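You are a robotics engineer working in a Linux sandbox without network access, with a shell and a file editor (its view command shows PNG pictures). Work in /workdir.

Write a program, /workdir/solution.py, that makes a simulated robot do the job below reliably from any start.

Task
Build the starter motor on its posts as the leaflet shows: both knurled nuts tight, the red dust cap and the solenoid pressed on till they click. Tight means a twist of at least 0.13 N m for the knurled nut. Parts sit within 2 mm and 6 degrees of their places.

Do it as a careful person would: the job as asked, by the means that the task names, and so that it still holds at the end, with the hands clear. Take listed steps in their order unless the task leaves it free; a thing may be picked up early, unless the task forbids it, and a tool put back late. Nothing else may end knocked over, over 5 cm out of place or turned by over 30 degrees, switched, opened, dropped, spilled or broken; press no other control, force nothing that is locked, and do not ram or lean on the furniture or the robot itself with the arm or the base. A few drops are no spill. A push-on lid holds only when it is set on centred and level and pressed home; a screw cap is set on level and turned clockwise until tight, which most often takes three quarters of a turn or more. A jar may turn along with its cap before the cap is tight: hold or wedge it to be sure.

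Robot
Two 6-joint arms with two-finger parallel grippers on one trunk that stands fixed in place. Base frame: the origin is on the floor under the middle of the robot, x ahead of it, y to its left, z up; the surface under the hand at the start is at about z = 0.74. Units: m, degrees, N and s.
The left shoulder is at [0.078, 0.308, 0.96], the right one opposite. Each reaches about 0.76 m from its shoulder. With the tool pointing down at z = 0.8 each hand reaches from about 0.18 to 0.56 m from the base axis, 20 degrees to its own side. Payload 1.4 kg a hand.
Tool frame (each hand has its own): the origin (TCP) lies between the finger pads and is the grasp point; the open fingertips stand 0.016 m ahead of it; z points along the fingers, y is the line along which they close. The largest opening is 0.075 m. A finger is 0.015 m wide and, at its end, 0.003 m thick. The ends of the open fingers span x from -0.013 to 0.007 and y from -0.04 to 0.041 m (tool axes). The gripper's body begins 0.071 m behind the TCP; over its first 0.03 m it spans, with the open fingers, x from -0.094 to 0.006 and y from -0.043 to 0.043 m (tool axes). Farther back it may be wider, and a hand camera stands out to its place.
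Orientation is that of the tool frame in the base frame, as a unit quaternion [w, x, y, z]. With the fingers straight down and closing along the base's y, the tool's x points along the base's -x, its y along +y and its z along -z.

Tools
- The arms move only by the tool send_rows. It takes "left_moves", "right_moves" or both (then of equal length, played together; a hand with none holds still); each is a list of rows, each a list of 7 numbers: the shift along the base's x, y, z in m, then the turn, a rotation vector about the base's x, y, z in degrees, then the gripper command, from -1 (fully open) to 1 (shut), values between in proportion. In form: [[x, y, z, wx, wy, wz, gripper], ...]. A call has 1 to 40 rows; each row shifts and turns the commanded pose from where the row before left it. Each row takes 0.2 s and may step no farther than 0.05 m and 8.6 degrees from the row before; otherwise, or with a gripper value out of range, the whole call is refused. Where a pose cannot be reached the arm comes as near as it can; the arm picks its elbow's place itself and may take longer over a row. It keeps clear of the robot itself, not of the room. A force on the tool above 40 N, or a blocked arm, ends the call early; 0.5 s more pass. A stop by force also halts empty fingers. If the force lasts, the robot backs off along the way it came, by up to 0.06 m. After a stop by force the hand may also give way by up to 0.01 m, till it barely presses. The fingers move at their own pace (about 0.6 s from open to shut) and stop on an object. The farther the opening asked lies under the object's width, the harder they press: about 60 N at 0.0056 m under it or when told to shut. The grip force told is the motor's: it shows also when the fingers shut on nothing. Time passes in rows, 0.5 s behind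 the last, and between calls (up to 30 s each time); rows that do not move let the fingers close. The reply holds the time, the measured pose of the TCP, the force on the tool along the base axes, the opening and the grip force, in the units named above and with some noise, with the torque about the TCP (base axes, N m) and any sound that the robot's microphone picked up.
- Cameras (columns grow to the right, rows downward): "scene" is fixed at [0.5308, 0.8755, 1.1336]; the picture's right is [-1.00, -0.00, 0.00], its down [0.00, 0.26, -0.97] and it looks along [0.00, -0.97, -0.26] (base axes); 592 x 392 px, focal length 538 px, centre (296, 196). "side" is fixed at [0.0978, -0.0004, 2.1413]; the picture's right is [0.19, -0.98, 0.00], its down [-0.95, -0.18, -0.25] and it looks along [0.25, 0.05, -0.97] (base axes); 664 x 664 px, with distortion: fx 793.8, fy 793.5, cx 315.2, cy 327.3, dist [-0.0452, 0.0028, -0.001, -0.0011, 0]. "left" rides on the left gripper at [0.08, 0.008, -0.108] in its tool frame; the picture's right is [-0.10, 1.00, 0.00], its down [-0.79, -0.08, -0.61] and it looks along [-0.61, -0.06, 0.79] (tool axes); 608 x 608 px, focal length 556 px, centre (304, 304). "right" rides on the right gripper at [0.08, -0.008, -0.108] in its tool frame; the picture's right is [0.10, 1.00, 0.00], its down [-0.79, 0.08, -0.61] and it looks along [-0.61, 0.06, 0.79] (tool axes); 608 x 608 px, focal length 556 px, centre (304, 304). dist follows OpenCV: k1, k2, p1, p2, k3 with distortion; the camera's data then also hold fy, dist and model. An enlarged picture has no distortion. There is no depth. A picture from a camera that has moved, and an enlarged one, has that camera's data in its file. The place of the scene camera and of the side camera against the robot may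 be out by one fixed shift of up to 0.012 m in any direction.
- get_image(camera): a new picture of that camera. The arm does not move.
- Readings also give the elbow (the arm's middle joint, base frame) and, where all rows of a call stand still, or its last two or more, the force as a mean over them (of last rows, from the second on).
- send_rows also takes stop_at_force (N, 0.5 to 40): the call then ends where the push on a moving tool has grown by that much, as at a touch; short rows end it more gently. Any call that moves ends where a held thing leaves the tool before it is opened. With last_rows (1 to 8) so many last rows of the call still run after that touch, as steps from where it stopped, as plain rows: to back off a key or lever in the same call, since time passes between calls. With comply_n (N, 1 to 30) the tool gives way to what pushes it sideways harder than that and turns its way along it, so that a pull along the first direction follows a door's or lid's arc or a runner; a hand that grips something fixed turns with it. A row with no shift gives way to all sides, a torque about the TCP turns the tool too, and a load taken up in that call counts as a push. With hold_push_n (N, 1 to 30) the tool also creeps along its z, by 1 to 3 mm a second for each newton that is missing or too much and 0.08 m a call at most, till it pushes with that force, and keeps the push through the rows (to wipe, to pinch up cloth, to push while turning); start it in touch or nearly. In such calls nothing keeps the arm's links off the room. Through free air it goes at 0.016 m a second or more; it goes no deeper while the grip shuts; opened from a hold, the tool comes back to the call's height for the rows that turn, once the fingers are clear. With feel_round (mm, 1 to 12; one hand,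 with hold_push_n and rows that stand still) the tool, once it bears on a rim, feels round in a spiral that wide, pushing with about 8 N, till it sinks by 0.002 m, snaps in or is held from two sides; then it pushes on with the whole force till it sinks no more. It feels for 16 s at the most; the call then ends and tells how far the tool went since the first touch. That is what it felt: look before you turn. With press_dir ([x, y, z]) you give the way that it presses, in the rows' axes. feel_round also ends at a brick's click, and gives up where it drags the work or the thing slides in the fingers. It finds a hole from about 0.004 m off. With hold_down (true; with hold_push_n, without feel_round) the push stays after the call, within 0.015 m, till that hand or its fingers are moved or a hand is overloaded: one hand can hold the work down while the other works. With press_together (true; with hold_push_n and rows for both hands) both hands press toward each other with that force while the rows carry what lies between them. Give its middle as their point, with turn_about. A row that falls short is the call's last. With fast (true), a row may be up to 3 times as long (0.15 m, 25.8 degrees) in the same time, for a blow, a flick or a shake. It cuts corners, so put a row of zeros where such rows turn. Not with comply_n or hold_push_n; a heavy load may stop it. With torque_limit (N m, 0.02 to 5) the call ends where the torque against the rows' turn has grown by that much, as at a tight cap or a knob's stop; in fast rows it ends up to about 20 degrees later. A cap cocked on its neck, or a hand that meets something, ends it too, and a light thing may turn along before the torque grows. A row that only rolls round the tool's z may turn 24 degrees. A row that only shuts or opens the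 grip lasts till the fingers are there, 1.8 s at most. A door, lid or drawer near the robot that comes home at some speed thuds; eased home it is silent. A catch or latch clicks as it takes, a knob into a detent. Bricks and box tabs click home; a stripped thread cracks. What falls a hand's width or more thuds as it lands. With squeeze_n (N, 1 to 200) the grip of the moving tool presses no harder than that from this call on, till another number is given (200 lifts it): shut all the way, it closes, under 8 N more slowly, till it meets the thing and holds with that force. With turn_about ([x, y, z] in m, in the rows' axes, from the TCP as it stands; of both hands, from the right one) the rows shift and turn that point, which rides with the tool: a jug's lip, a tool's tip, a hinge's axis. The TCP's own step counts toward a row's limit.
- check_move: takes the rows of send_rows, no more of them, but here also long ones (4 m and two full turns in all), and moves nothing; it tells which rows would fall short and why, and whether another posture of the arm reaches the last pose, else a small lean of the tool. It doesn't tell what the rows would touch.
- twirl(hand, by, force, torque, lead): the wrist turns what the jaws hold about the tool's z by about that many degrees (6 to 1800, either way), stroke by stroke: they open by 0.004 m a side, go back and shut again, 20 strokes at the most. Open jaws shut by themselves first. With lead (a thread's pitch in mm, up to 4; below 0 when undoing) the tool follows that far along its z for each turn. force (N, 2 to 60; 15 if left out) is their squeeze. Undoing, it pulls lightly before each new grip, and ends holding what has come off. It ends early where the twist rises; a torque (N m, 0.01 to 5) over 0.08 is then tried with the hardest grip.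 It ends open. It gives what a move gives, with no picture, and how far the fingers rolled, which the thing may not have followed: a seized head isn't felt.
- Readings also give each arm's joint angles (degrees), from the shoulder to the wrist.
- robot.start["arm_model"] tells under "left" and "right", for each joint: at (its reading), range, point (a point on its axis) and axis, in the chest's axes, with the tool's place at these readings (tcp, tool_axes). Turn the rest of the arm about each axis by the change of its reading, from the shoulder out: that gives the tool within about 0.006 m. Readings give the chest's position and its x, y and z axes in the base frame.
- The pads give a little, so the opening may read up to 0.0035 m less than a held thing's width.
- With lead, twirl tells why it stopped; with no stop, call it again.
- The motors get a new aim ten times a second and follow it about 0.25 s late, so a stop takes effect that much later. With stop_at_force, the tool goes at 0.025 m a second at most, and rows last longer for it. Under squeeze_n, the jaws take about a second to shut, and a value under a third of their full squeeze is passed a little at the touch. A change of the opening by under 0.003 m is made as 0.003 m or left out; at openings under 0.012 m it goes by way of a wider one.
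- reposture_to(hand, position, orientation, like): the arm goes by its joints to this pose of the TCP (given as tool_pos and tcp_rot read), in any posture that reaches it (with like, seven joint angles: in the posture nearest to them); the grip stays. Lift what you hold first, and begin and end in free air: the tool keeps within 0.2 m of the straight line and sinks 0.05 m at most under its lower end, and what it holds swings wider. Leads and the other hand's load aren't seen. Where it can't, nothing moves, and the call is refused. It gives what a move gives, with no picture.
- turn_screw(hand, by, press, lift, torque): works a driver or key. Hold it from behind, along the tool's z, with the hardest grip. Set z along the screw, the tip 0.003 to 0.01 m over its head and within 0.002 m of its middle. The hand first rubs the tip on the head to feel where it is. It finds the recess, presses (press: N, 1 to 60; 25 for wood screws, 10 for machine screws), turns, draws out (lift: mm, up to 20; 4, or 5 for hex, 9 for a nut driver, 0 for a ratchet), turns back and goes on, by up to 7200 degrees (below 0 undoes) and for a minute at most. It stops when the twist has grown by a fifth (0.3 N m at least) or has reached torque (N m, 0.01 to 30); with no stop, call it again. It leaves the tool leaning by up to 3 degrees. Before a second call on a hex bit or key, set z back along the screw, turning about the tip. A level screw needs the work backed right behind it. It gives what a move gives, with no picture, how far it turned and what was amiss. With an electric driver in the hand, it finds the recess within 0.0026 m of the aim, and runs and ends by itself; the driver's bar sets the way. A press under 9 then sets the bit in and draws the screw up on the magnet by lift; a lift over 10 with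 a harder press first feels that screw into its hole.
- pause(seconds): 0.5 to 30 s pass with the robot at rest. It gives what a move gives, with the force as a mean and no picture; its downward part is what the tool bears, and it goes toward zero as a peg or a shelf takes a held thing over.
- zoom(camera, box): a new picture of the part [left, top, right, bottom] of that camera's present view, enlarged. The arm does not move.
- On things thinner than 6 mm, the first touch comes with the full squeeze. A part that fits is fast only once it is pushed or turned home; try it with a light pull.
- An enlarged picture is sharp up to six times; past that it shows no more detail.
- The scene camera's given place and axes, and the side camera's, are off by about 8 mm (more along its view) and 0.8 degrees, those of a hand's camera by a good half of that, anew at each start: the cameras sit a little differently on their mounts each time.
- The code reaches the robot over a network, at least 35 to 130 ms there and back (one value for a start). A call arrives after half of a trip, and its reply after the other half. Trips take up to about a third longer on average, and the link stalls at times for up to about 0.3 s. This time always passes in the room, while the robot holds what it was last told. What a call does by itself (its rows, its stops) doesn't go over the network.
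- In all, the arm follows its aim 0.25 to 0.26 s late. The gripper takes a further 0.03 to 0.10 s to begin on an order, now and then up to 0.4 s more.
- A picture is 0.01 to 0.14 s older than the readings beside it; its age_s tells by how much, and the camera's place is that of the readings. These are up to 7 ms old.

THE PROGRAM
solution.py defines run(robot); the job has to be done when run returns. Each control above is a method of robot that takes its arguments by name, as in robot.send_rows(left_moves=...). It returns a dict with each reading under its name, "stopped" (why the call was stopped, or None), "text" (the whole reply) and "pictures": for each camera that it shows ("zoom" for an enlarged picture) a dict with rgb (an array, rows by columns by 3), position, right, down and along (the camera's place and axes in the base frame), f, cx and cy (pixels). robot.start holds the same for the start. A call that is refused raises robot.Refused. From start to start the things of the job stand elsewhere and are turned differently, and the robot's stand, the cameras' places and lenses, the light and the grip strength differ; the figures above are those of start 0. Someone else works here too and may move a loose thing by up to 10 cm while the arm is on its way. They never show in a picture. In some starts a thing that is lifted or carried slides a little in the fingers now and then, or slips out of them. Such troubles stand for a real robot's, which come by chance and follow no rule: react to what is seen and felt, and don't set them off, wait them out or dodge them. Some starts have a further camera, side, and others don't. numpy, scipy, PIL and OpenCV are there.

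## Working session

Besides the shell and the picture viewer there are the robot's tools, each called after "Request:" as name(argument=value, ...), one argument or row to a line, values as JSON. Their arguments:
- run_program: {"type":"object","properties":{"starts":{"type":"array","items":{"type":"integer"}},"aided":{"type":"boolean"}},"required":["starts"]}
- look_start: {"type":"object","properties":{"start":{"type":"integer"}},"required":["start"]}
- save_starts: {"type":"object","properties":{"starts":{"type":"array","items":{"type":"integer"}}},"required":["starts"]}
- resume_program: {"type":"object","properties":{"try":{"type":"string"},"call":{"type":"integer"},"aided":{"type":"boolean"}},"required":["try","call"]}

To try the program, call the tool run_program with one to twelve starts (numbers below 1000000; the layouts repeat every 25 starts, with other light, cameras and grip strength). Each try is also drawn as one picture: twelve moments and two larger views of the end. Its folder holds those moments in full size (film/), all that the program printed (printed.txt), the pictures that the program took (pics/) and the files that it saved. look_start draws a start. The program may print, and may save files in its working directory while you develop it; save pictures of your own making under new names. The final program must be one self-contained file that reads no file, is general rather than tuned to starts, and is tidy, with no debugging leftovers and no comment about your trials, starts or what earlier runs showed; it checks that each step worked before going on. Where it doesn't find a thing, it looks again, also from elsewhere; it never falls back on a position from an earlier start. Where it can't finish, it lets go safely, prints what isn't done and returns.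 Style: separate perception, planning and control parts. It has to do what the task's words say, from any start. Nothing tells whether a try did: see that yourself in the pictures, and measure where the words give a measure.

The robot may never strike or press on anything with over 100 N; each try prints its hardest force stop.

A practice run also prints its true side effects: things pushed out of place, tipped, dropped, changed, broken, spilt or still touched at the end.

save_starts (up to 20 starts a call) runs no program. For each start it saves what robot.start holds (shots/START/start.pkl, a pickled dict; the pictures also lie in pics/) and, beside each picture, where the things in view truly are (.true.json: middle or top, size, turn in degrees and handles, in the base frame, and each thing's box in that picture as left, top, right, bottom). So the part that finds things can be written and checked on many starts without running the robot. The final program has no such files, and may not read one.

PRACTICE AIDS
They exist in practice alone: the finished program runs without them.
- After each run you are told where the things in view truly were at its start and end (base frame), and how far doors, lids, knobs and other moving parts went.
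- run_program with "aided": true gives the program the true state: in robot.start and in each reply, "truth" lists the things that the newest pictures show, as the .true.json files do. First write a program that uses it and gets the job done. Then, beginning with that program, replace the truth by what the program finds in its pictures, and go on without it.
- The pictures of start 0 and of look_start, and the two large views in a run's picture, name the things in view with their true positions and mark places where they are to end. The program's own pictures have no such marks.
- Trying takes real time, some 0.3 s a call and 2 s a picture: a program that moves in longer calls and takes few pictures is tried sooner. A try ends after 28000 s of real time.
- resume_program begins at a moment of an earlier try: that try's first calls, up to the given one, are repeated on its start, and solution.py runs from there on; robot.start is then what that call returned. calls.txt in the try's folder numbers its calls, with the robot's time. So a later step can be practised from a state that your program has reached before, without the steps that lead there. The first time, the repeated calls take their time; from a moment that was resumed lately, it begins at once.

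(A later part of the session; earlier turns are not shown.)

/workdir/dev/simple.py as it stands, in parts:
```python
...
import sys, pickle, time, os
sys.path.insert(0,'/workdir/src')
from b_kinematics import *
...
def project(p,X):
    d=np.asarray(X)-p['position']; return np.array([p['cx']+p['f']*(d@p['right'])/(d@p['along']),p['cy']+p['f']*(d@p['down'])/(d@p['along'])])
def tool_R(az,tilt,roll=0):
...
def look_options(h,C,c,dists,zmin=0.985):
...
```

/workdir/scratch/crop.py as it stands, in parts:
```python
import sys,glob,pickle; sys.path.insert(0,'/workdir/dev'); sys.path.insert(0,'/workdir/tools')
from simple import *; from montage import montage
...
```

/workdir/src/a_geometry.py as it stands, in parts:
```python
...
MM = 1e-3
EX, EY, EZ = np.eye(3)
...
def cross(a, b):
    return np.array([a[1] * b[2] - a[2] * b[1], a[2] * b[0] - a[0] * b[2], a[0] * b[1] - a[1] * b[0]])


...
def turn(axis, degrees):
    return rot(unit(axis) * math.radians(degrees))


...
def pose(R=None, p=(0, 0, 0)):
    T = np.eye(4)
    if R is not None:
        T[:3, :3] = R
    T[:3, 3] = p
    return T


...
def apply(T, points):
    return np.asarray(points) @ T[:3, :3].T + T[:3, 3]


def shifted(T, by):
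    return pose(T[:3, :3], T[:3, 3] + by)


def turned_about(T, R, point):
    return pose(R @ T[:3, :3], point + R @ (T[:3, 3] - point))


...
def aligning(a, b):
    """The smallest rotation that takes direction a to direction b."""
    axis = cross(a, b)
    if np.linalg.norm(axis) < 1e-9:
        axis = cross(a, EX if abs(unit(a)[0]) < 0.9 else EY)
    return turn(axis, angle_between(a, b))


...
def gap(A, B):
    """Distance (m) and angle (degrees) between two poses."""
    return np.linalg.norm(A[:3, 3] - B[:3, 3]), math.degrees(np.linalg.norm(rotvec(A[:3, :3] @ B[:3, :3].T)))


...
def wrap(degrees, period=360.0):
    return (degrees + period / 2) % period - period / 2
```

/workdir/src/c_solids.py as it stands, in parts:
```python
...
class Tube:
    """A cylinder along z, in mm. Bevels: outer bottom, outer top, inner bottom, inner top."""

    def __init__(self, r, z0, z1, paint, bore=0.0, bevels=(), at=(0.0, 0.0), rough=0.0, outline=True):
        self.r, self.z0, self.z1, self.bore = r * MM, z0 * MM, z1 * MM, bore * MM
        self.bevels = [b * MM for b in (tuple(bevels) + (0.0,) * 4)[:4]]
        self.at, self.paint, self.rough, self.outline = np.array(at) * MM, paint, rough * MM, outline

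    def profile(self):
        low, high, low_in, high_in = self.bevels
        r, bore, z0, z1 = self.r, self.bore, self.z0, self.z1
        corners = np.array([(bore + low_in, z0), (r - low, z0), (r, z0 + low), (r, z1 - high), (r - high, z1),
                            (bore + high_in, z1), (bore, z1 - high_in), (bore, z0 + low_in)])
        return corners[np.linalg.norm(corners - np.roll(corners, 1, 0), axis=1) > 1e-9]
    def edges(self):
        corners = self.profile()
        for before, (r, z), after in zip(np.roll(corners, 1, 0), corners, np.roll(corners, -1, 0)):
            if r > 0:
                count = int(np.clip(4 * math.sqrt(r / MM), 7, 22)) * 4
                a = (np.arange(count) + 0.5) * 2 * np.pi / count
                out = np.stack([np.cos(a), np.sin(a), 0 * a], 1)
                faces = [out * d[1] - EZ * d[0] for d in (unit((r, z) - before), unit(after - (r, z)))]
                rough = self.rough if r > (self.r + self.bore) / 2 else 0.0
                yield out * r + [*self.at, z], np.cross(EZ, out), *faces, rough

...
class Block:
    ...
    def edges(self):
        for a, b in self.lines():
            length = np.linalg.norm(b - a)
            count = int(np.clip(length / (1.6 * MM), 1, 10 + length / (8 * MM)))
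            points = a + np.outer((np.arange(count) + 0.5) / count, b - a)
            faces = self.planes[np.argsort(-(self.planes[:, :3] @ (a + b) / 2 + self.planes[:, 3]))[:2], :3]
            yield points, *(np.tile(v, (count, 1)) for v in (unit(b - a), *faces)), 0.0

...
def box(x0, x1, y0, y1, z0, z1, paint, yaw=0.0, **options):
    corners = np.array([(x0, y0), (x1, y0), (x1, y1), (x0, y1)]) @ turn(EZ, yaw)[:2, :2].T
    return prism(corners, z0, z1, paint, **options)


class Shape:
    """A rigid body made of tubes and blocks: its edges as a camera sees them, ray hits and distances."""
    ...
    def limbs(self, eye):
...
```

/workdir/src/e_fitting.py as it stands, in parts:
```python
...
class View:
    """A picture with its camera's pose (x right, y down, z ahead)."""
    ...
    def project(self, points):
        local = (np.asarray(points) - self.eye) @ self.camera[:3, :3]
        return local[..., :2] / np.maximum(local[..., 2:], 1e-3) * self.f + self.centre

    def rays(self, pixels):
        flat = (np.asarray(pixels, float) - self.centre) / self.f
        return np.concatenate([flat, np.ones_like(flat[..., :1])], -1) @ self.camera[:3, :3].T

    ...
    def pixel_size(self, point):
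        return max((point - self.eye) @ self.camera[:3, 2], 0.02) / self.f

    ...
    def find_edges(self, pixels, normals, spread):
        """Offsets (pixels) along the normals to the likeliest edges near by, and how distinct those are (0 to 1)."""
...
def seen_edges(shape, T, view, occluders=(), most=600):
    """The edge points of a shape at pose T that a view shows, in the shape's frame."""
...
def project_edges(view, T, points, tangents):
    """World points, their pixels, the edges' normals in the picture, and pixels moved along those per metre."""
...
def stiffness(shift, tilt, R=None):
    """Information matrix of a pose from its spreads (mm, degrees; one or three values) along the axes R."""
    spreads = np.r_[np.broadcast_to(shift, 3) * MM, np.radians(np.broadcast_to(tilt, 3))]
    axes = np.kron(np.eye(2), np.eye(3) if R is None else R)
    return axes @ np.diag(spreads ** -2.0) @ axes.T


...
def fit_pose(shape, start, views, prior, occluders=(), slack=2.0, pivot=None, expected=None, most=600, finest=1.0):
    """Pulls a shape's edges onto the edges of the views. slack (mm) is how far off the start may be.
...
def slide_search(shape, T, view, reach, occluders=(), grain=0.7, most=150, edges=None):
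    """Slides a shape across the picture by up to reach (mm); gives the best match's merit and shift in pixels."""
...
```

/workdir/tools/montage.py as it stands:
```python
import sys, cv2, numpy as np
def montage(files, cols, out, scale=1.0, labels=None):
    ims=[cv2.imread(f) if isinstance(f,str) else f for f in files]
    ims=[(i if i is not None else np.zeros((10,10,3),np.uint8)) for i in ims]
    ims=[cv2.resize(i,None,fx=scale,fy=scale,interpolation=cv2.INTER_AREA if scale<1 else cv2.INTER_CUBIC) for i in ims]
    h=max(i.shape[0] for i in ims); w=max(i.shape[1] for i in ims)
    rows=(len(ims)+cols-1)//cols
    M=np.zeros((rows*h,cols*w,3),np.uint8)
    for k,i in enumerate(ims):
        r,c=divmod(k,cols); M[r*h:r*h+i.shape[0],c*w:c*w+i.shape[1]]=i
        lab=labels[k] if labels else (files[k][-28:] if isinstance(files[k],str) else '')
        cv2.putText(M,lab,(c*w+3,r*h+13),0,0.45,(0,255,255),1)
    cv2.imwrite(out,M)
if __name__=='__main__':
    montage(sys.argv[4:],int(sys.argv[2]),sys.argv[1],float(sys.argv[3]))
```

Request:
run_program(
  starts=[1],
  aided=true,
)

```text
start 1: the program ran to its end; ended at 238 s after 247 calls; force stops 0; side effects: none; picture: runs/009_start1/film.png
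truly, at the start (base frame, m): pinion drive middle [0.481, -0.22, 0.773], turned 127.0 degrees; shift fork middle [0.557, 0.219, 0.76], turned 133.0 degrees; ring gear middle [0.329, 0.314, 0.75], turned -25.0 degrees; planet carrier middle [0.453, -0.318, 0.753], turned -165.0 degrees; planet gear middle [0.558, -0.277, 0.756], turned -31.0 degrees; planet gear middle [0.614, -0.178, 0.747], turned -90.0 degrees; planet gear middle [0.544, -0.238, 0.756], turned 28.0 degrees; gear cover plate middle [0.511, 0.336, 0.746], turned -177.0 degrees; starter armature middle [0.626, -0.011, 0.791], turned -21.0 degrees; field frame middle [0.631, 0.083, 0.786], turned 178.0 degrees; brush plate middle [0.415, 0.101, 0.759], turned -88.0 degrees; end bracket middle [0.389, 0.22, 0.764], turned 89.0 degrees; solenoid plunger middle [0.274, -0.272, 0.762], turned 109.0 degrees; return spring middle [0.517, -0.174, 0.763], turned 177.0 degrees; knurled nut middle [0.638, -0.268, 0.746], turned 7.0 degrees; knurled nut middle [0.309, 0.032, 0.758], turned 48.0 degrees
truly, at the end (base frame, m): pinion drive middle [0.481, -0.22, 0.773], turned 127.0 degrees; shift fork middle [0.557, 0.219, 0.76], turned 133.0 degrees; ring gear middle [0.329, 0.314, 0.75], turned -25.0 degrees; planet carrier middle [0.453, -0.318, 0.753], turned -165.0 degrees; planet gear middle [0.558, -0.277, 0.756], turned -31.0 degrees; planet gear middle [0.614, -0.178, 0.747], turned -90.0 degrees; planet gear middle [0.544, -0.238, 0.756], turned 28.0 degrees; gear cover plate middle [0.511, 0.336, 0.746], turned -177.0 degrees; starter armature middle [0.626, -0.011, 0.791], turned -21.0 degrees; field frame middle [0.631, 0.083, 0.786], turned 178.0 degrees; brush plate middle [0.415, 0.101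, 0.759], turned -88.0 degrees; end bracket middle [0.389, 0.22, 0.764], turned 89.0 degrees; solenoid plunger middle [0.274, -0.272, 0.762], turned 109.0 degrees; return spring middle [0.517, -0.174, 0.763], turned 177.0 degrees; knurled nut middle [0.638, -0.268, 0.746], turned 7.0 degrees; knurled nut middle [0.309, 0.032, 0.758], turned 48.0 degrees
shift_fork1 0 [0.0022 0.972 ]
shift_fork1 1 [0.0028 0.668 ]
shift_fork1 2 [0.0023 0.6153]
ring_gear2 0 [0.0032 0.6933]
ring_gear2 1 [0.001  0.5185]
ring_gear2 2 [0.0012 0.524 ]
gear_cover_plate7 0 [0.0052 0.5876]
gear_cover_plate7 1 [0.0041 0.9381]
gear_cover_plate7 2 [0.0031 0.7646]
field_frame9 0 [0.0039 0.7256]
field_frame9 1 [0.0058 1.052 ]
field_frame9 2 [0.0049 0.5348]
brush_plate10 0 [0.0033 0.4842]
brush_plate10 1 [0.004  0.8389]
brush_plate10 2 [0.0018 0.5789]
end_bracket11 0 [0.0025 0.4845]
end_bracket11 1 [0.0032 0.3663]
end_bracket11 2 [0.0014 0.5773]
housing 0 [0.002  0.7544]
housing 1 [0.0043 0.7175]
housing 2 [0.0027 0.5667]
housing 3 [0.0039 1.0268]
housingb 0 [0.002  1.0296]
housingb 1 [0.0045 0.5941]
housingb 2 [0.0035 0.5891]
housingb 3 [0.0024 0.6434]
pinion_drive0 0 [0.0032 0.7279]
pinion_drive0 1 [0.0062 1.1737]
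pinion_drive0 2 [0.0019 0.7416]
planet_carrier3 0 [0.0027 0.5865]
planet_carrier3 1 [0.0015 0.885 ]
planet_carrier3 2 [0.0038 0.7548]
planet_gear4 0 [0.0017 0.9213]
planet_gear4 1 [0.0055 1.0218]
planet_gear4 2 [0.0024 0.5677]
planet_gear5 0 [0.0041 0.5078]
planet_gear5 1 [0.0045 0.9907]
planet_gear5 2 [0.0033 1.0045]
starter_armature8 0 [0.0033 0.7562]
starter_armature8 1 [0.0039 0.9363]
starter_armature8 2 [0.005  0.5256]
return_spring13 0 [0.006 0.728]
return_spring13 1 [0.0034 0.5068]
return_spring13 2 [0.0034 0.7013]
knurled_nut14 0 [0.0033 0.4187]
knurled_nut14 1 [0.0023 0.6034]
knurled_nut14 2 [0.0022 1.0671]
housing 0 [0.0033 0.5807]
housing 1 [0.0023 0.7161]
housing 2 [0.0018 0.4339]
housing 3 [0.0037 0.5559]
housingb 0 [0.0026 0.7568]
housingb 1 [0.0023 0.8272]
housingb 2 [0.0022 0.6061]
housingb 3 [0.0015 0.6977]
solenoid 0 [0.0033 0.7527]
solenoid 1 [0.0009 0.644 ]
solenoid 2 [0.003  1.2021]
cap 0 [0.0021 0.5287]
cap 1 [0.0031 0.849 ]
cap 2 [0.0013 0.5198]
```

```bash
cd /workdir
R=runs/009_start1/ph; python3 tools/montage.py scratch/m1.png 3 1.0 $R/housingb_left{0,1,2}.png $R/housingb_right{0,1,2}.png
```

```text
(no output)
```

View /workdir/scratch/m1.png

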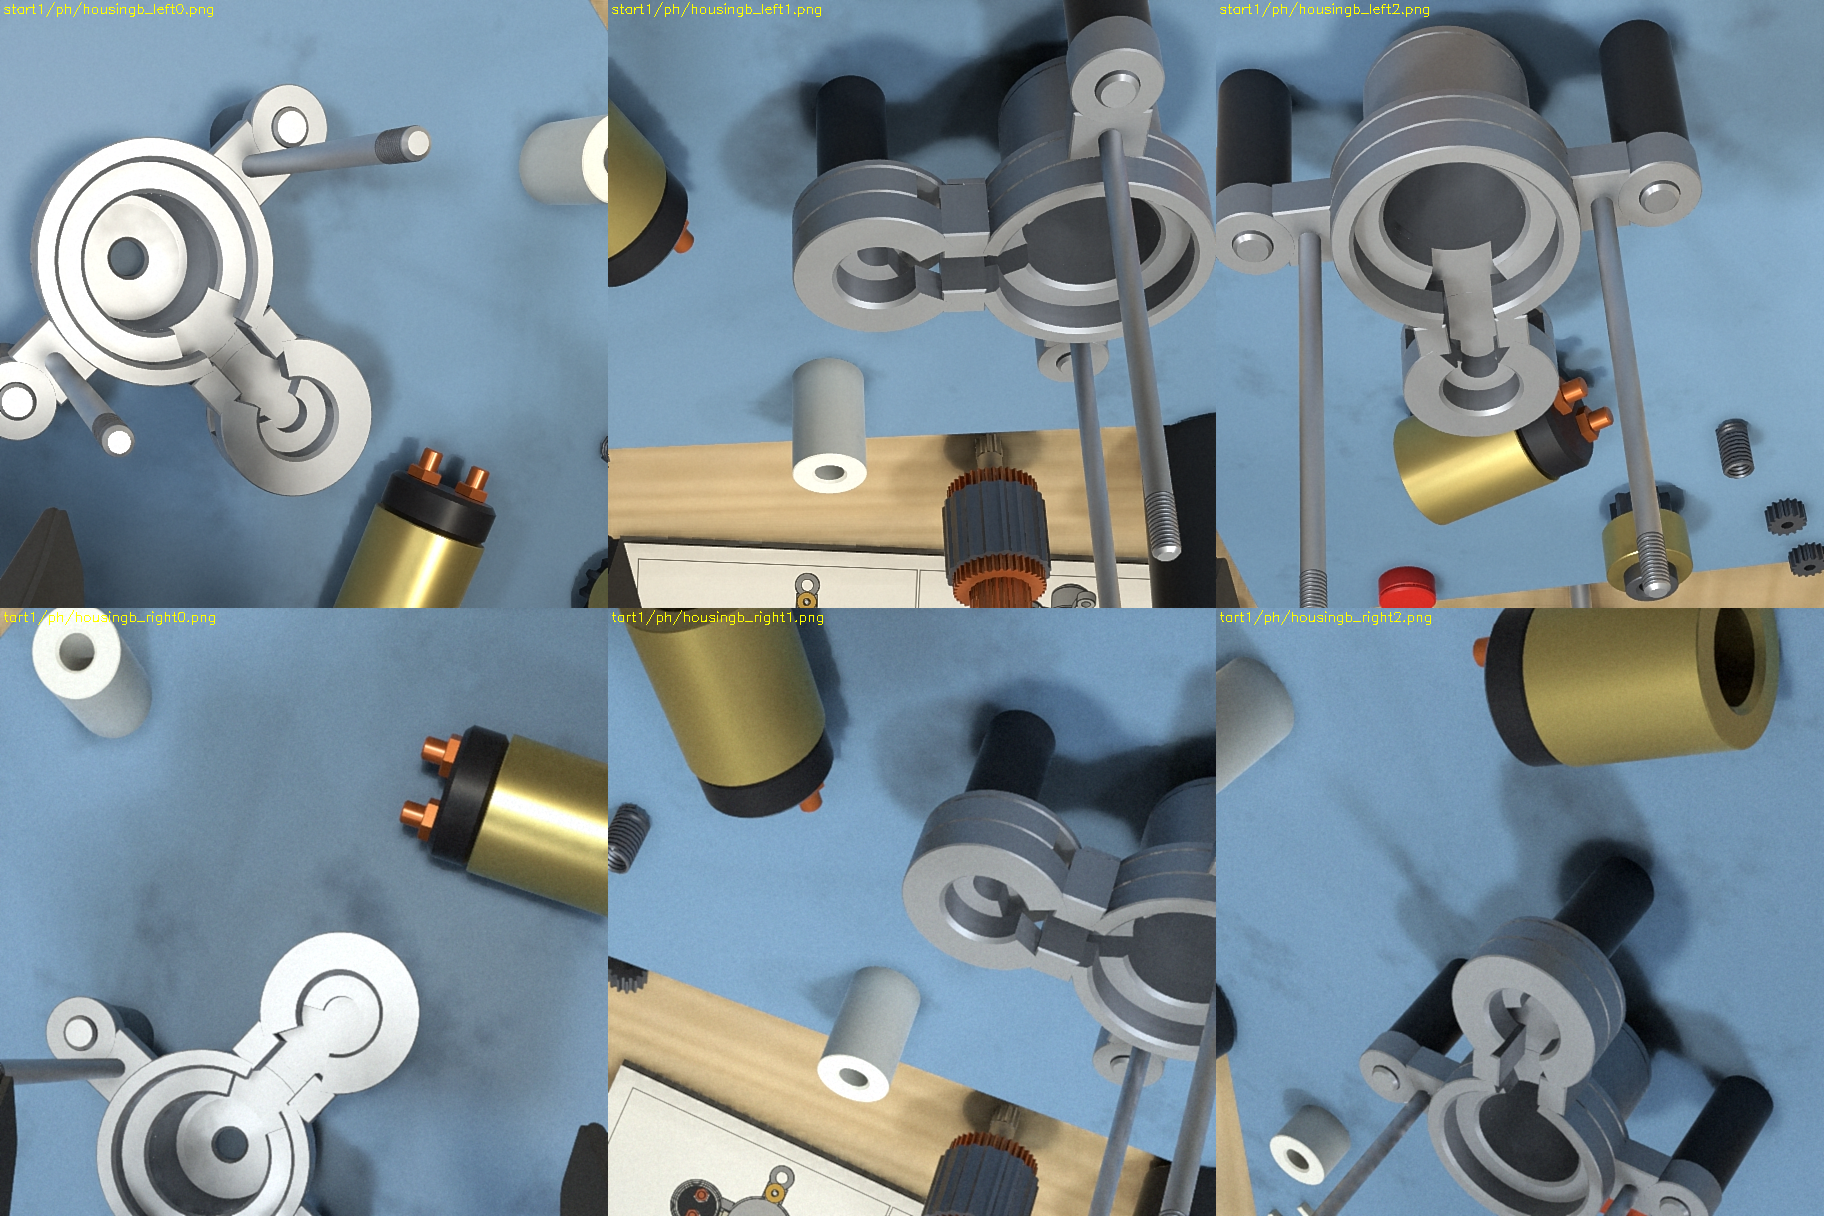

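```bash
cd /workdir; R=runs/009_start1/ph; python3 tools/montage.py scratch/m1.png 4 0.8 $R/ring_gear2_left{0,1,2}.png $R/field_frame9_left0.png $R/solenoid_right{0,1,2}.png $R/cap_right1.png
cat > dev/measure.py <<'E'
import sys,pickle,glob,os,time
sys.path.insert(0,'/workdir/src'); sys.path.insert(0,'/workdir/tools')
from e_fitting import *; from b_kinematics import *; from montage import montage
from scipy.spatial import cKDTree
np.set_printoptions(precision=3,suppress=True,linewidth=170)
def load(f):
    p=pickle.load(open(f+'.pkl','rb')); rgb=cv2.imread(f+'.png')[:,:,::-1].copy()
    R=Rotation.from_matrix(np.column_stack([p['right'],p['down'],p['along']])).as_matrix()
    v=View(rgb,p['f'],(p['cx'],p['cy']),pose(R,p['position'])); v.meta=p; v.name=f.split('/')[-1]; return v
def overlay(v,bodies,occ=(),crop=None,size=None,gamma=0.8,dots=True):
    im=(255*(v.rgb[:,:,::-1]/255.)**gamma).astype(np.uint8).copy(); M=np.array([[1.,0,0],[0,1,0]])
    if crop is not None:
        sh,T=bodies[0]; c=apply(T,sh.middle); u=v.project(c); s=crop*MM/v.pixel_size(c); k=size/2/s
        M=np.array([[k,0,size/2-u[0]*k],[0,k,size/2-u[1]*k]]); M2=M.copy(); M2[:,2]+=0.5*k-0.5; im=cv2.warpAffine(im,M2,(size,size),flags=cv2.INTER_CUBIC)
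    for sh,T in bodies:
        if not dots: break
        P,t,r,c=seen_edges(sh,T,v,occ,most=3000)
        for u,cc in zip(v.project(apply(T,P))@M[:,:2].T+M[:,2],c):
            cv2.circle(im,(int((u[0]-.5)*16),int((u[1]-.5)*16)),11,(0,255,0) if cc else (255,0,255),-1,cv2.LINE_AA,4)
    return im
def bundle(fn,P,free,groups,spreads=(1.5,1,0.7,0.5,0.35,0.25,0.18,0.12,0.12),verbose=True):
    """groups: list of [views, T, prior]"""
    for sp in spreads:
        sh=fn(P); alt=[fn({**P,k:P[k]+1e-3}) for k in free]; n=len(free); N=n+6*len(groups); H=np.zeros((N,N)); b=np.zeros(N); sc=[]
        for gi,g in enumerate(groups):
            views,T,prior=g[:3]; c=apply(T,sh.middle); idx=np.r_[np.arange(n),n+6*gi+np.arange(6)]; H[np.ix_(idx[n:],idx[n:])]+=prior
            for v in views:
                pts,tan,rough,con=seen_edges(sh,T,v,g[3] if len(g)>3 else (),most=9999)
                if len(pts)<5: continue
                w_,px,nr,rates=project_edges(v,T,pts,tan); size=v.pixel_size(c); width=np.hypot(max(sp*MM/size,0.8),rough/size); off,d=v.find_edges(px,nr,width)
                J=np.zeros((len(pts),n+6)); J[:,n:]=np.c_[rates,np.cross(w_-c,rates)]
                eye=apply(inv(T),v.eye)
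                for k,a in enumerate(alt):
                    Q=np.vstack([a.edges()[:,:3]]+[l[:,:3] for l in a.limbs(eye)]); dd,j=cKDTree(Q).query(pts); dp=(Q[j]-pts)*(dd<1e-5)[:,None]/1e-3
                    J[:,k]=((dp@T[:3,:3].T)*rates).sum(1)
                w=d*np.where(con,1,.6)/(1+(off/width)**2)**1.5/(2*width)**2
                H[np.ix_(idx,idx)]+=(J.T*w)@J; b[idx]+=J.T@(w*off); sc.append((np.minimum(d*1.5,1)/(1+(off/width/1.5)**4)).mean())
        H[:n,:n]+=np.eye(n)/(1.0**2); x=np.linalg.solve(H,b)*1.3; sd=np.sqrt(np.diag(np.linalg.inv(H)))
        for k,key in enumerate(free): P[key]+=x[k]
        for gi,g in enumerate(groups):
            s=x[n+6*gi:n+6*gi+6]; g[1]=shifted(turned_about(g[1],rot(s[3:]),apply(g[1],sh.middle)),s[:3])
    if verbose: print('scores',np.round(sc,2)); print(' '.join('%s=%.2f(%.2f)'%(k,P[k],sd[i]) for i,k in enumerate(free)))
    return P
def locate(sh,T,full,reach=45,rolls=(-4,-2,0,2,4),scales=(0.96,1,1.04),spins=(0,)):
    best=[]
    for a in rolls:
      for sc in scales:
        for sp in spins:
            c=apply(T,sh.middle); T1=turned_about(T@pose(turn(EZ,sp)),turn(c-full.eye,a),c); T1=shifted(T1,(c-full.eye)*(sc-1))
            m,s=slide_search(sh,T1,full,reach,grain=1.0); c=apply(T1,sh.middle); T1=turned_about(T1,aligning(c-full.eye,full.rays(full.project(c)+s)),full.eye); best.append((m,T1))
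    return max(best,key=lambda b:b[0])
E
cat > scratch/mh.py <<'E'
import sys; sys.path.insert(0,'/workdir/dev')
from measure import *
P=dict(R=32,ztop=63,zg=51.5,zb=44,rb=26.5,zs=55,r2=19,rl=22,zl=8.5,zf=14,stud=38,rs=3,zst=170,post=53,rp=10,zp=43,zlug=54,aw=9,sy=-56,sr=21,sb=11.5,szt=63,szs=55,sb2=6,zfl=48,szb=44,szg=53,bv=.5,bi=1.2,rpin=5,zpin=56)
def fn(p):
    globals().update(p); S=[Tube(R,zg,ztop,'s',rb,(.4,bv,0,bi)),Tube(R,zb,zg,'s',r2,(bv,.4)),Tube(rb,zg,zs,'s',r2),Tube(rl,zl,zb,'s',r2,(1,)),Tube(r2,zl,zf,'s',5.5),
      Tube(sr,szg,szt,'s',sb,(.4,bv,0,bi),at=(0,sy)),Tube(sr,szb,szg,'s',sb2,(bv,.4),at=(0,sy)),Tube(sb,szg,szs,'s',sb2,at=(0,sy)),Tube(rp,0,zp,'k',at=(0,sy))]
    for k in (-1,1):
        S+=[Tube(rs,zlug,zst,'s',bevels=(0,1),at=(k*stud,0)),Tube(rp,0,zp,'k',at=(k*post,0)),Tube(rp,zp,zlug,'s',bevels=(.4,.4),at=(k*post,0)),Tube(rpin,zlug,zpin,'s',bevels=(0,1),at=(k*post,0)),box(k*30,k*46,-aw,aw,zp,zlug,'s')]
    return Shape(S)
if __name__=='__main__':
    sh=fn(P); G=[]; T0=pose(p=[0.45,-0.025,0.752])
    for f in sorted(glob.glob('runs/009_start1/ph/housing*_full.pkl')):
        full=load(f[:-4]); z=load(f[:-9]); m,T=locate(sh,T0,full); r=fit_pose(sh,T,[full],stiffness(20,5),slack=3); r=fit_pose(sh,r.T,[z],stiffness(20,5),slack=1.5)
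        print(z.name,'%.2f %.2f'%(m,r.score),np.round(gap(r.T,T0),3)); G.append([[z],r.T,stiffness(20,5)])
    pickle.dump([g[1] for g in G],open('scratch/hposes.pkl','wb'))
    montage([overlay(g[0][0],[(sh,g[1])]) for g in G[8:11]],3,'scratch/m2.png')
E
python3 scratch/mh.py
```

```text
housing_left0 0.29 0.60 [0.028 3.56 ]
housing_left1 0.24 0.56 [0.024 2.327]
housing_left2 0.15 0.31 [0.034 5.923]
housing_left3 0.21 0.41 [0.029 3.316]
housing_right0 0.15 0.31 [ 0.065 10.141]
housing_right1 0.14 0.34 [0.055 5.506]
housing_right2 0.07 0.18 [0.027 7.061]
housing_right3 0.11 0.24 [ 0.063 11.033]
housingb_left0 0.29 0.55 [0.028 3.413]
housingb_left1 0.19 0.33 [0.036 3.051]
housingb_left2 0.26 0.54 [0.023 2.125]
housingb_left3 0.25 0.49 [0.033 2.15 ]
housingb_right0 0.19 0.27 [ 0.06  10.046]
housingb_right1 0.10 0.21 [0.055 7.935]
housingb_right2 0.20 0.24 [0.05  8.835]
housingb_right3 0.20 0.48 [0.053 4.145]
```

View /workdir/scratch/m1.png

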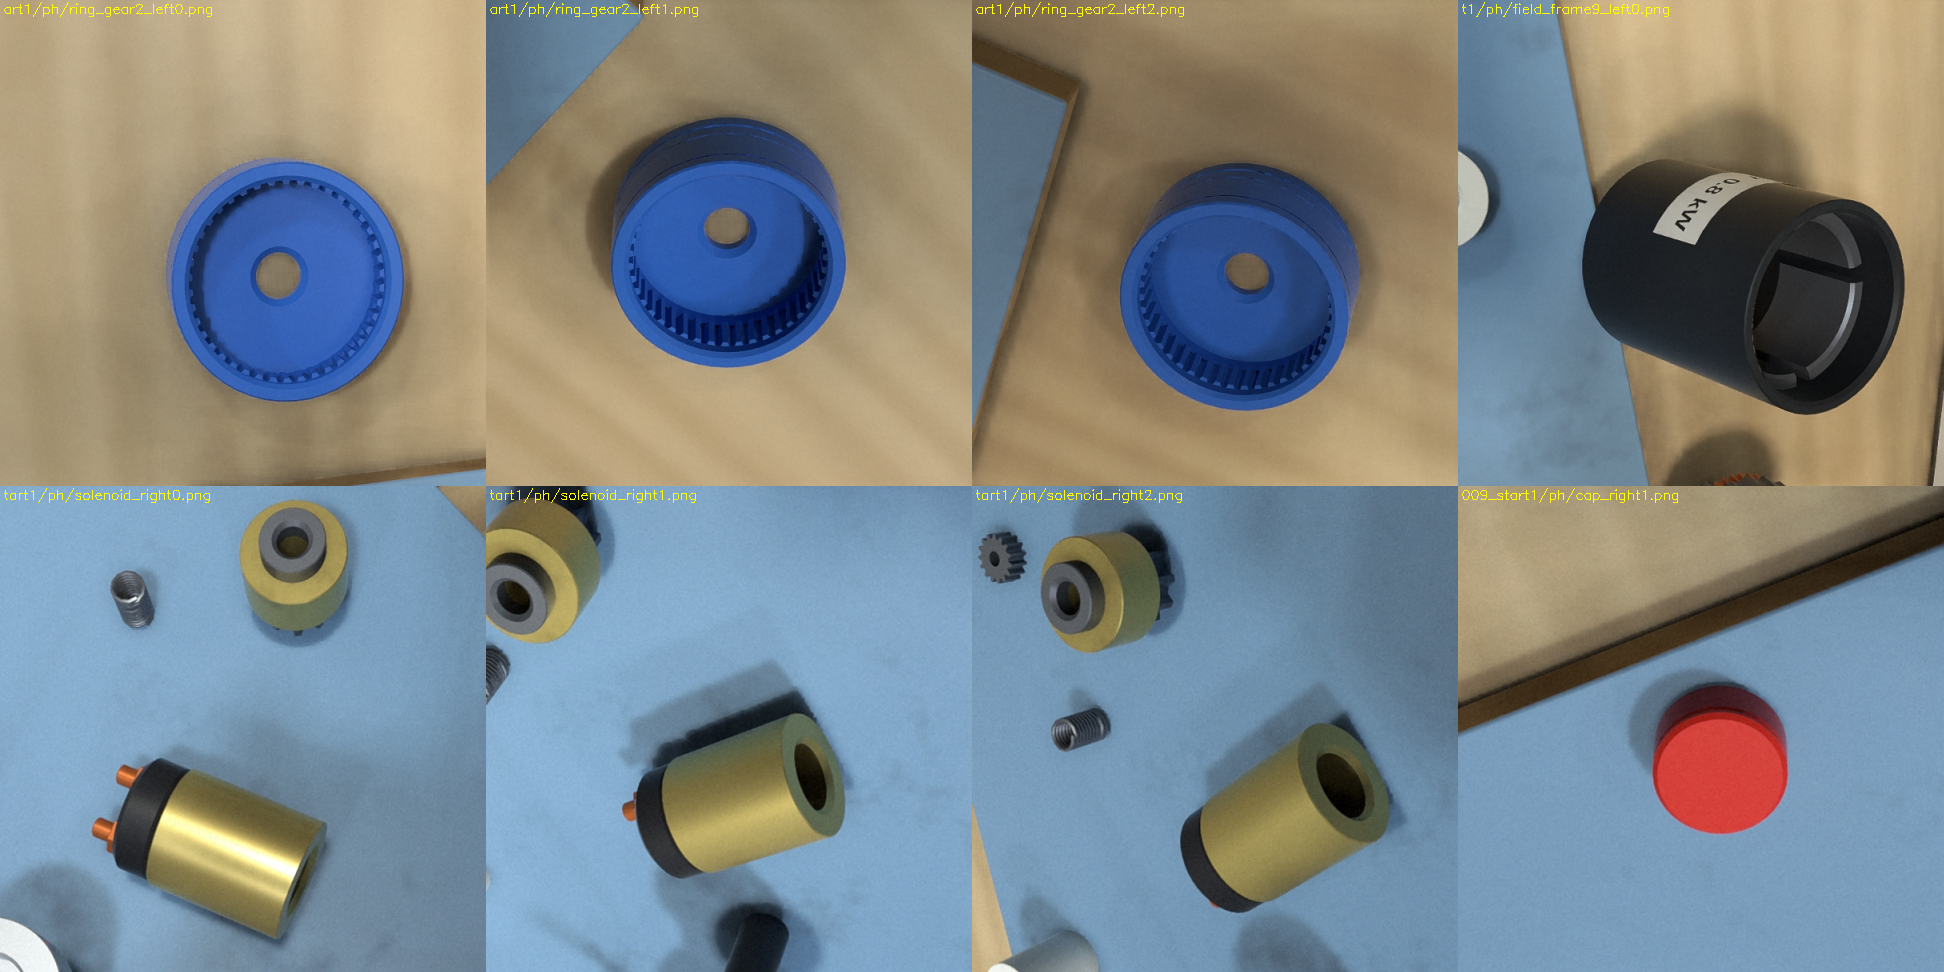

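View /workdir/scratch/m2.png

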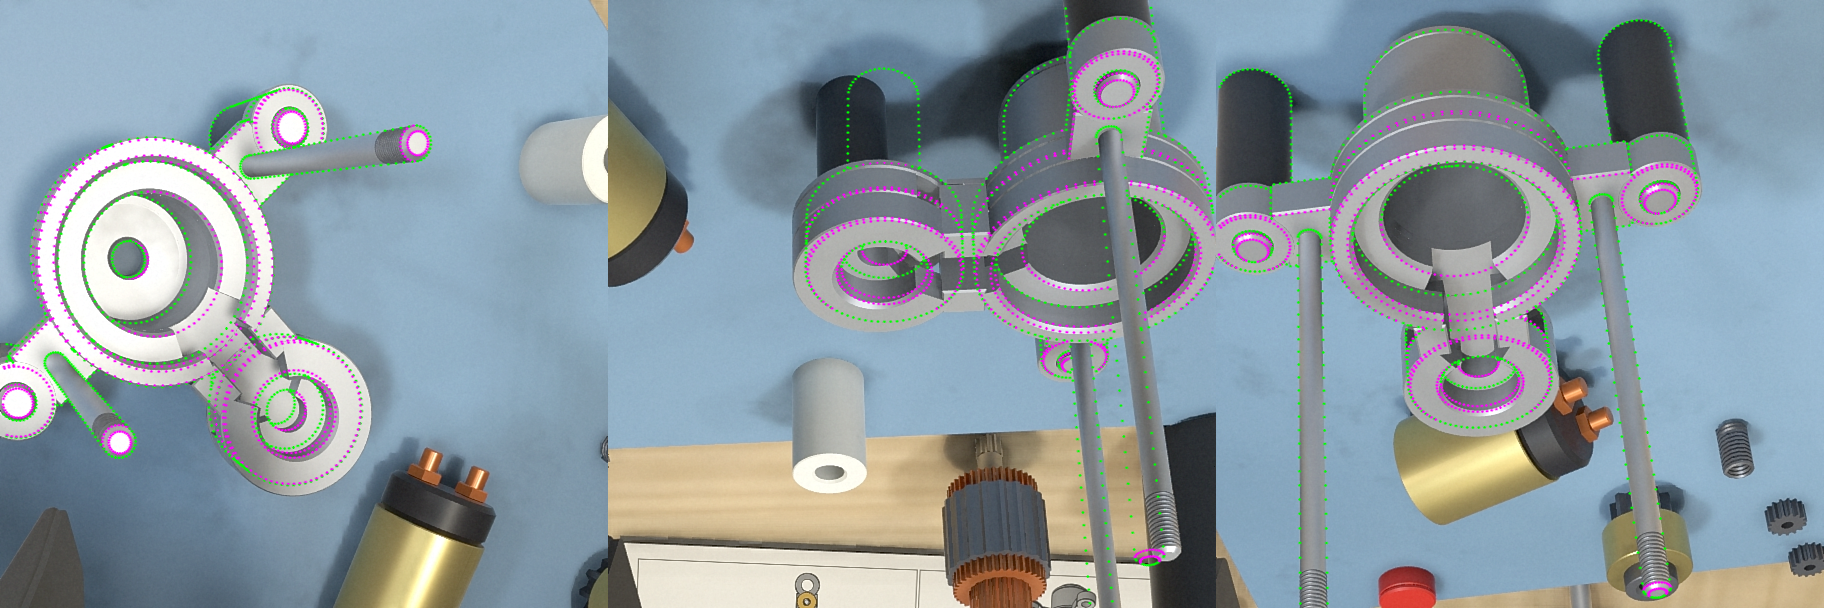

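```bash
cd /workdir; python3 - <<'E'
import re
s=open('src/c_solids.py').read()
s=s.replace('''    """A cylinder along z, in mm. Bevels: outer bottom, outer top, inner bottom, inner top."""

    def __init__(self, r, z0, z1, paint, bore=0.0, bevels=(), at=(0.0, 0.0), rough=0.0, outline=True):''','''    """A cylinder along z, in mm. Bevels: outer bottom, outer top, inner bottom, inner top.

    notch is the (heading, half angle) of a sector that shows no edges; rough is how uneven the wall is."""

    def __init__(self, r, z0, z1, paint, bore=0.0, bevels=(), at=(0.0, 0.0), rough=0.0, notch=(0, 0), outline=True):''')
s=s.replace('''paint, rough * MM, outline
''','''paint, rough * MM, outline
        self.notch = notch
''')
s=s.replace('''                a = (np.arange(count) + 0.5) * 2 * np.pi / count
''','''                a = (np.arange(count) + 0.5) * 2 * np.pi / count
                a = a[np.abs(wrap(np.degrees(a) - self.notch[0])) >= self.notch[1]]
''')
open('src/c_solids.py','w').write(s)
E
cat > scratch/mh.py <<'E'
import sys; sys.path.insert(0,'/workdir/dev')
from measure import *
P=dict(R=32,ztop=62.5,zg=52.5,zb=44,rb=26.5,zs=54,r2=19,rl=22,zl=8.5,zf=14,stud=38,rs=3,zst=170,post=53,rp=10,zp=43,zlug=54,aw=9,sy=-58,sr=22,sb=11.5,szt=64,szs=54,sb2=6,szb=44,szg=54,bv=.5,bi=1.2,sbi=1.5,rpin=5,zpin=56,py=-65,bw=14,sw=6.5,zbr=62,zfl=48,sbv=.4,stb=1,rlug=10)
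def fn(p):
    globals().update(p); N=(-90,27); M=(90,45)
    S=[Tube(R,zg,ztop,'s',rb,(.4,bv,0,bi),notch=N),Tube(R,zb,zg,'s',r2,(bv,.4),notch=N),Tube(rb,zg,zs,'s',r2,notch=N),Tube(rl,zl,zb,'s',r2,(1,)),Tube(r2,zl,zf,'s',5.5),
      Tube(sr,szg,szt,'s',sb,(.4,sbv,0,sbi),at=(0,sy),notch=M),Tube(sr,szb,szg,'s',sb2,(bv,.4),at=(0,sy),notch=M),Tube(sb,szg,szs+.01,'s',sb2,at=(0,sy),notch=M),Tube(rp,0,zp,'k',at=(0,py))]
    for k in (-1,1):
        S+=[Tube(rs,zlug,zst,'s',bevels=(0,stb),at=(k*stud,0)),Tube(rp,0,zp,'k',at=(k*post,0)),Tube(rlug,zp,zlug,'s',bevels=(.4,.4),at=(k*post,0)),Tube(rpin,zlug,zpin,'s',bevels=(0,1),at=(k*post,0)),box(k*30,k*46,-aw,aw,zp,zlug,'s'),box(k*sw,k*bw,-42,-30,zb,zbr,'s')]
    return Shape(S)
if __name__=='__main__':
    sh=fn(P); T0=pose(p=[0.45,-0.025,0.752]); F=sorted(glob.glob('runs/009_start1/ph/housing*_full.pkl'))
    def init(sh,thr):
        G=[]
        for f in F:
            full=load(f[:-4]); z=load(f[:-9]); best=None
            for sp in (-4,0,4):
                m,T=locate(sh,T0@pose(turn(EZ,sp)),full,reach=70,rolls=(-6,-3,0,3,6),scales=(.94,1,1.06)); r=fit_pose(sh,T,[full],stiffness(20,5),slack=6); r=fit_pose(sh,r.T,[z],stiffness(20,5),slack=2.5)
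                if best is None or r.score>best.score: best=r
            print(z.name,'%.2f'%(best.score),np.round(gap(best.T,T0),3),end='; ')
            if best.score>thr: G.append([[z],best.T,stiffness(20,5)])
        return G
    free=[k for k in P if k not in ('stud','zfl','zp','szs')]
    G=init(sh,0.42); bundle(fn,P,free,G,(2,2,1.5,1.5,1,1,.7,.5,.35,.25))
    G=init(fn(P),0.5); bundle(fn,P,free,G,(1,.7,.5,.35,.25,.2,.2,.2)); sh=fn(P)
    pickle.dump((P,[(g[0][0].name,g[1]) for g in G]),open('scratch/hposes.pkl','wb'))
    montage([overlay(g[0][0],[(sh,g[1])]) for g in G if g[0][0].name in ('housingb_left0','housingb_left1','housingb_left2')],3,'scratch/m2.png')
E
time python3 scratch/mh.py
```

```text
housing_left0 0.69 [0.027 3.531]; housing_left1 0.64 [0.024 2.282]; housing_left2 0.65 [0.031 3.319]; housing_left3 0.63 [0.029 2.296]; housing_right0 0.63 [0.063 5.333]; housing_right1 0.59 [0.058 5.082]; housing_right2 0.58 [0.068 6.005]; housing_right3 0.63 [0.063 6.034]; housingb_left0 0.65 [0.028 3.383]; housingb_left1 0.52 [0.036 3.403]; housingb_left2 0.61 [0.023 1.973]; housingb_left3 0.55 [0.034 1.975]; housingb_right0 0.58 [0.058 5.664]; housingb_right1 0.52 [0.067 6.372]; housingb_right2 0.52 [0.055 5.208]; housingb_right3 0.57 [0.053 4.548]; scores [0.75 0.77 0.72 0.74 0.68 0.68 0.69 0.73 0.79 0.73 0.79 0.74 0.69 0.71 0.67 0.7 ]
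R=31.73(0.03) ztop=62.57(0.06) zg=53.02(0.08) zb=43.45(0.08) rb=26.26(0.03) zs=53.98(0.10) r2=18.51(0.04) rl=22.42(0.07) zl=7.69(0.15) zf=11.45(0.21) rs=2.88(0.01) zst=169.16(0.12) post=52.95(0.03) rp=9.84(0.03) zlug=54.36(0.06) aw=9.08(0.04) sy=-57.96(0.04) sr=22.87(0.03) sb=11.34(0.03) szt=62.06(0.07) sb2=5.57(0.04) szb=43.78(0.09) szg=54.31(0.07) bv=-0.07(0.02) bi=0.03(0.05) sbi=-0.02(0.03) rpin=5.39(0.03) zpin=54.85(0.12) py=-64.06(0.07) bw=15.48(0.06) sw=6.66(0.07) zbr=62.83(0.10) sbv=-0.85(0.05) stb=-0.07(0.03) rlug=10.91(0.02)
housing_left0 0.81 [0.027 3.49 ]; housing_left1 0.82 [0.024 2.425]; housing_left2 0.80 [0.031 3.486]; housing_left3 0.80 [0.029 2.447]; housing_right0 0.74 [0.063 5.591]; housing_right1 0.75 [0.058 4.728]; housing_right2 0.75 [0.067 5.913]; housing_right3 0.79 [0.063 5.948]; housingb_left0 0.80 [0.028 3.305]; housingb_left1 0.77 [0.035 3.724]; housingb_left2 0.82 [0.023 2.322]; housingb_left3 0.77 [0.033 2.125]; housingb_right0 0.71 [0.058 5.357]; housingb_right1 0.73 [0.063 5.579]; housingb_right2 0.73 [0.055 4.287]; housingb_right3 0.76 [0.053 4.01 ]; scores [0.76 0.77 0.72 0.74 0.69 0.68 0.7  0.73 0.75 0.7  0.76 0.7  0.66 0.68 0.66 0.69]
R=31.73(0.03) ztop=62.47(0.06) zg=53.00(0.08) zb=43.48(0.08) rb=26.16(0.03) zs=54.42(0.07) r2=18.57(0.04) rl=22.43(0.07) zl=7.73(0.14) zf=11.33(0.20) rs=2.88(0.01) zst=169.13(0.11) post=52.96(0.03) rp=9.84(0.03) zlug=54.37(0.06) aw=9.08(0.04) sy=-57.97(0.04) sr=22.86(0.02) sb=11.32(0.03) szt=62.11(0.06) sb2=5.56(0.04) szb=43.80(0.08) szg=54.31(0.06) bv=-0.11(0.02) bi=0.13(0.04) sbi=-0.01(0.03) rpin=5.41(0.03) zpin=54.68(0.09) py=-64.06(0.07) bw=15.48(0.05) sw=6.61(0.07) zbr=62.82(0.09) sbv=-0.71(0.05) stb=-0.07(0.03) rlug=10.91(0.02)
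real	0m55.821s
user	1m13.000s
sys	0m0.404s
```

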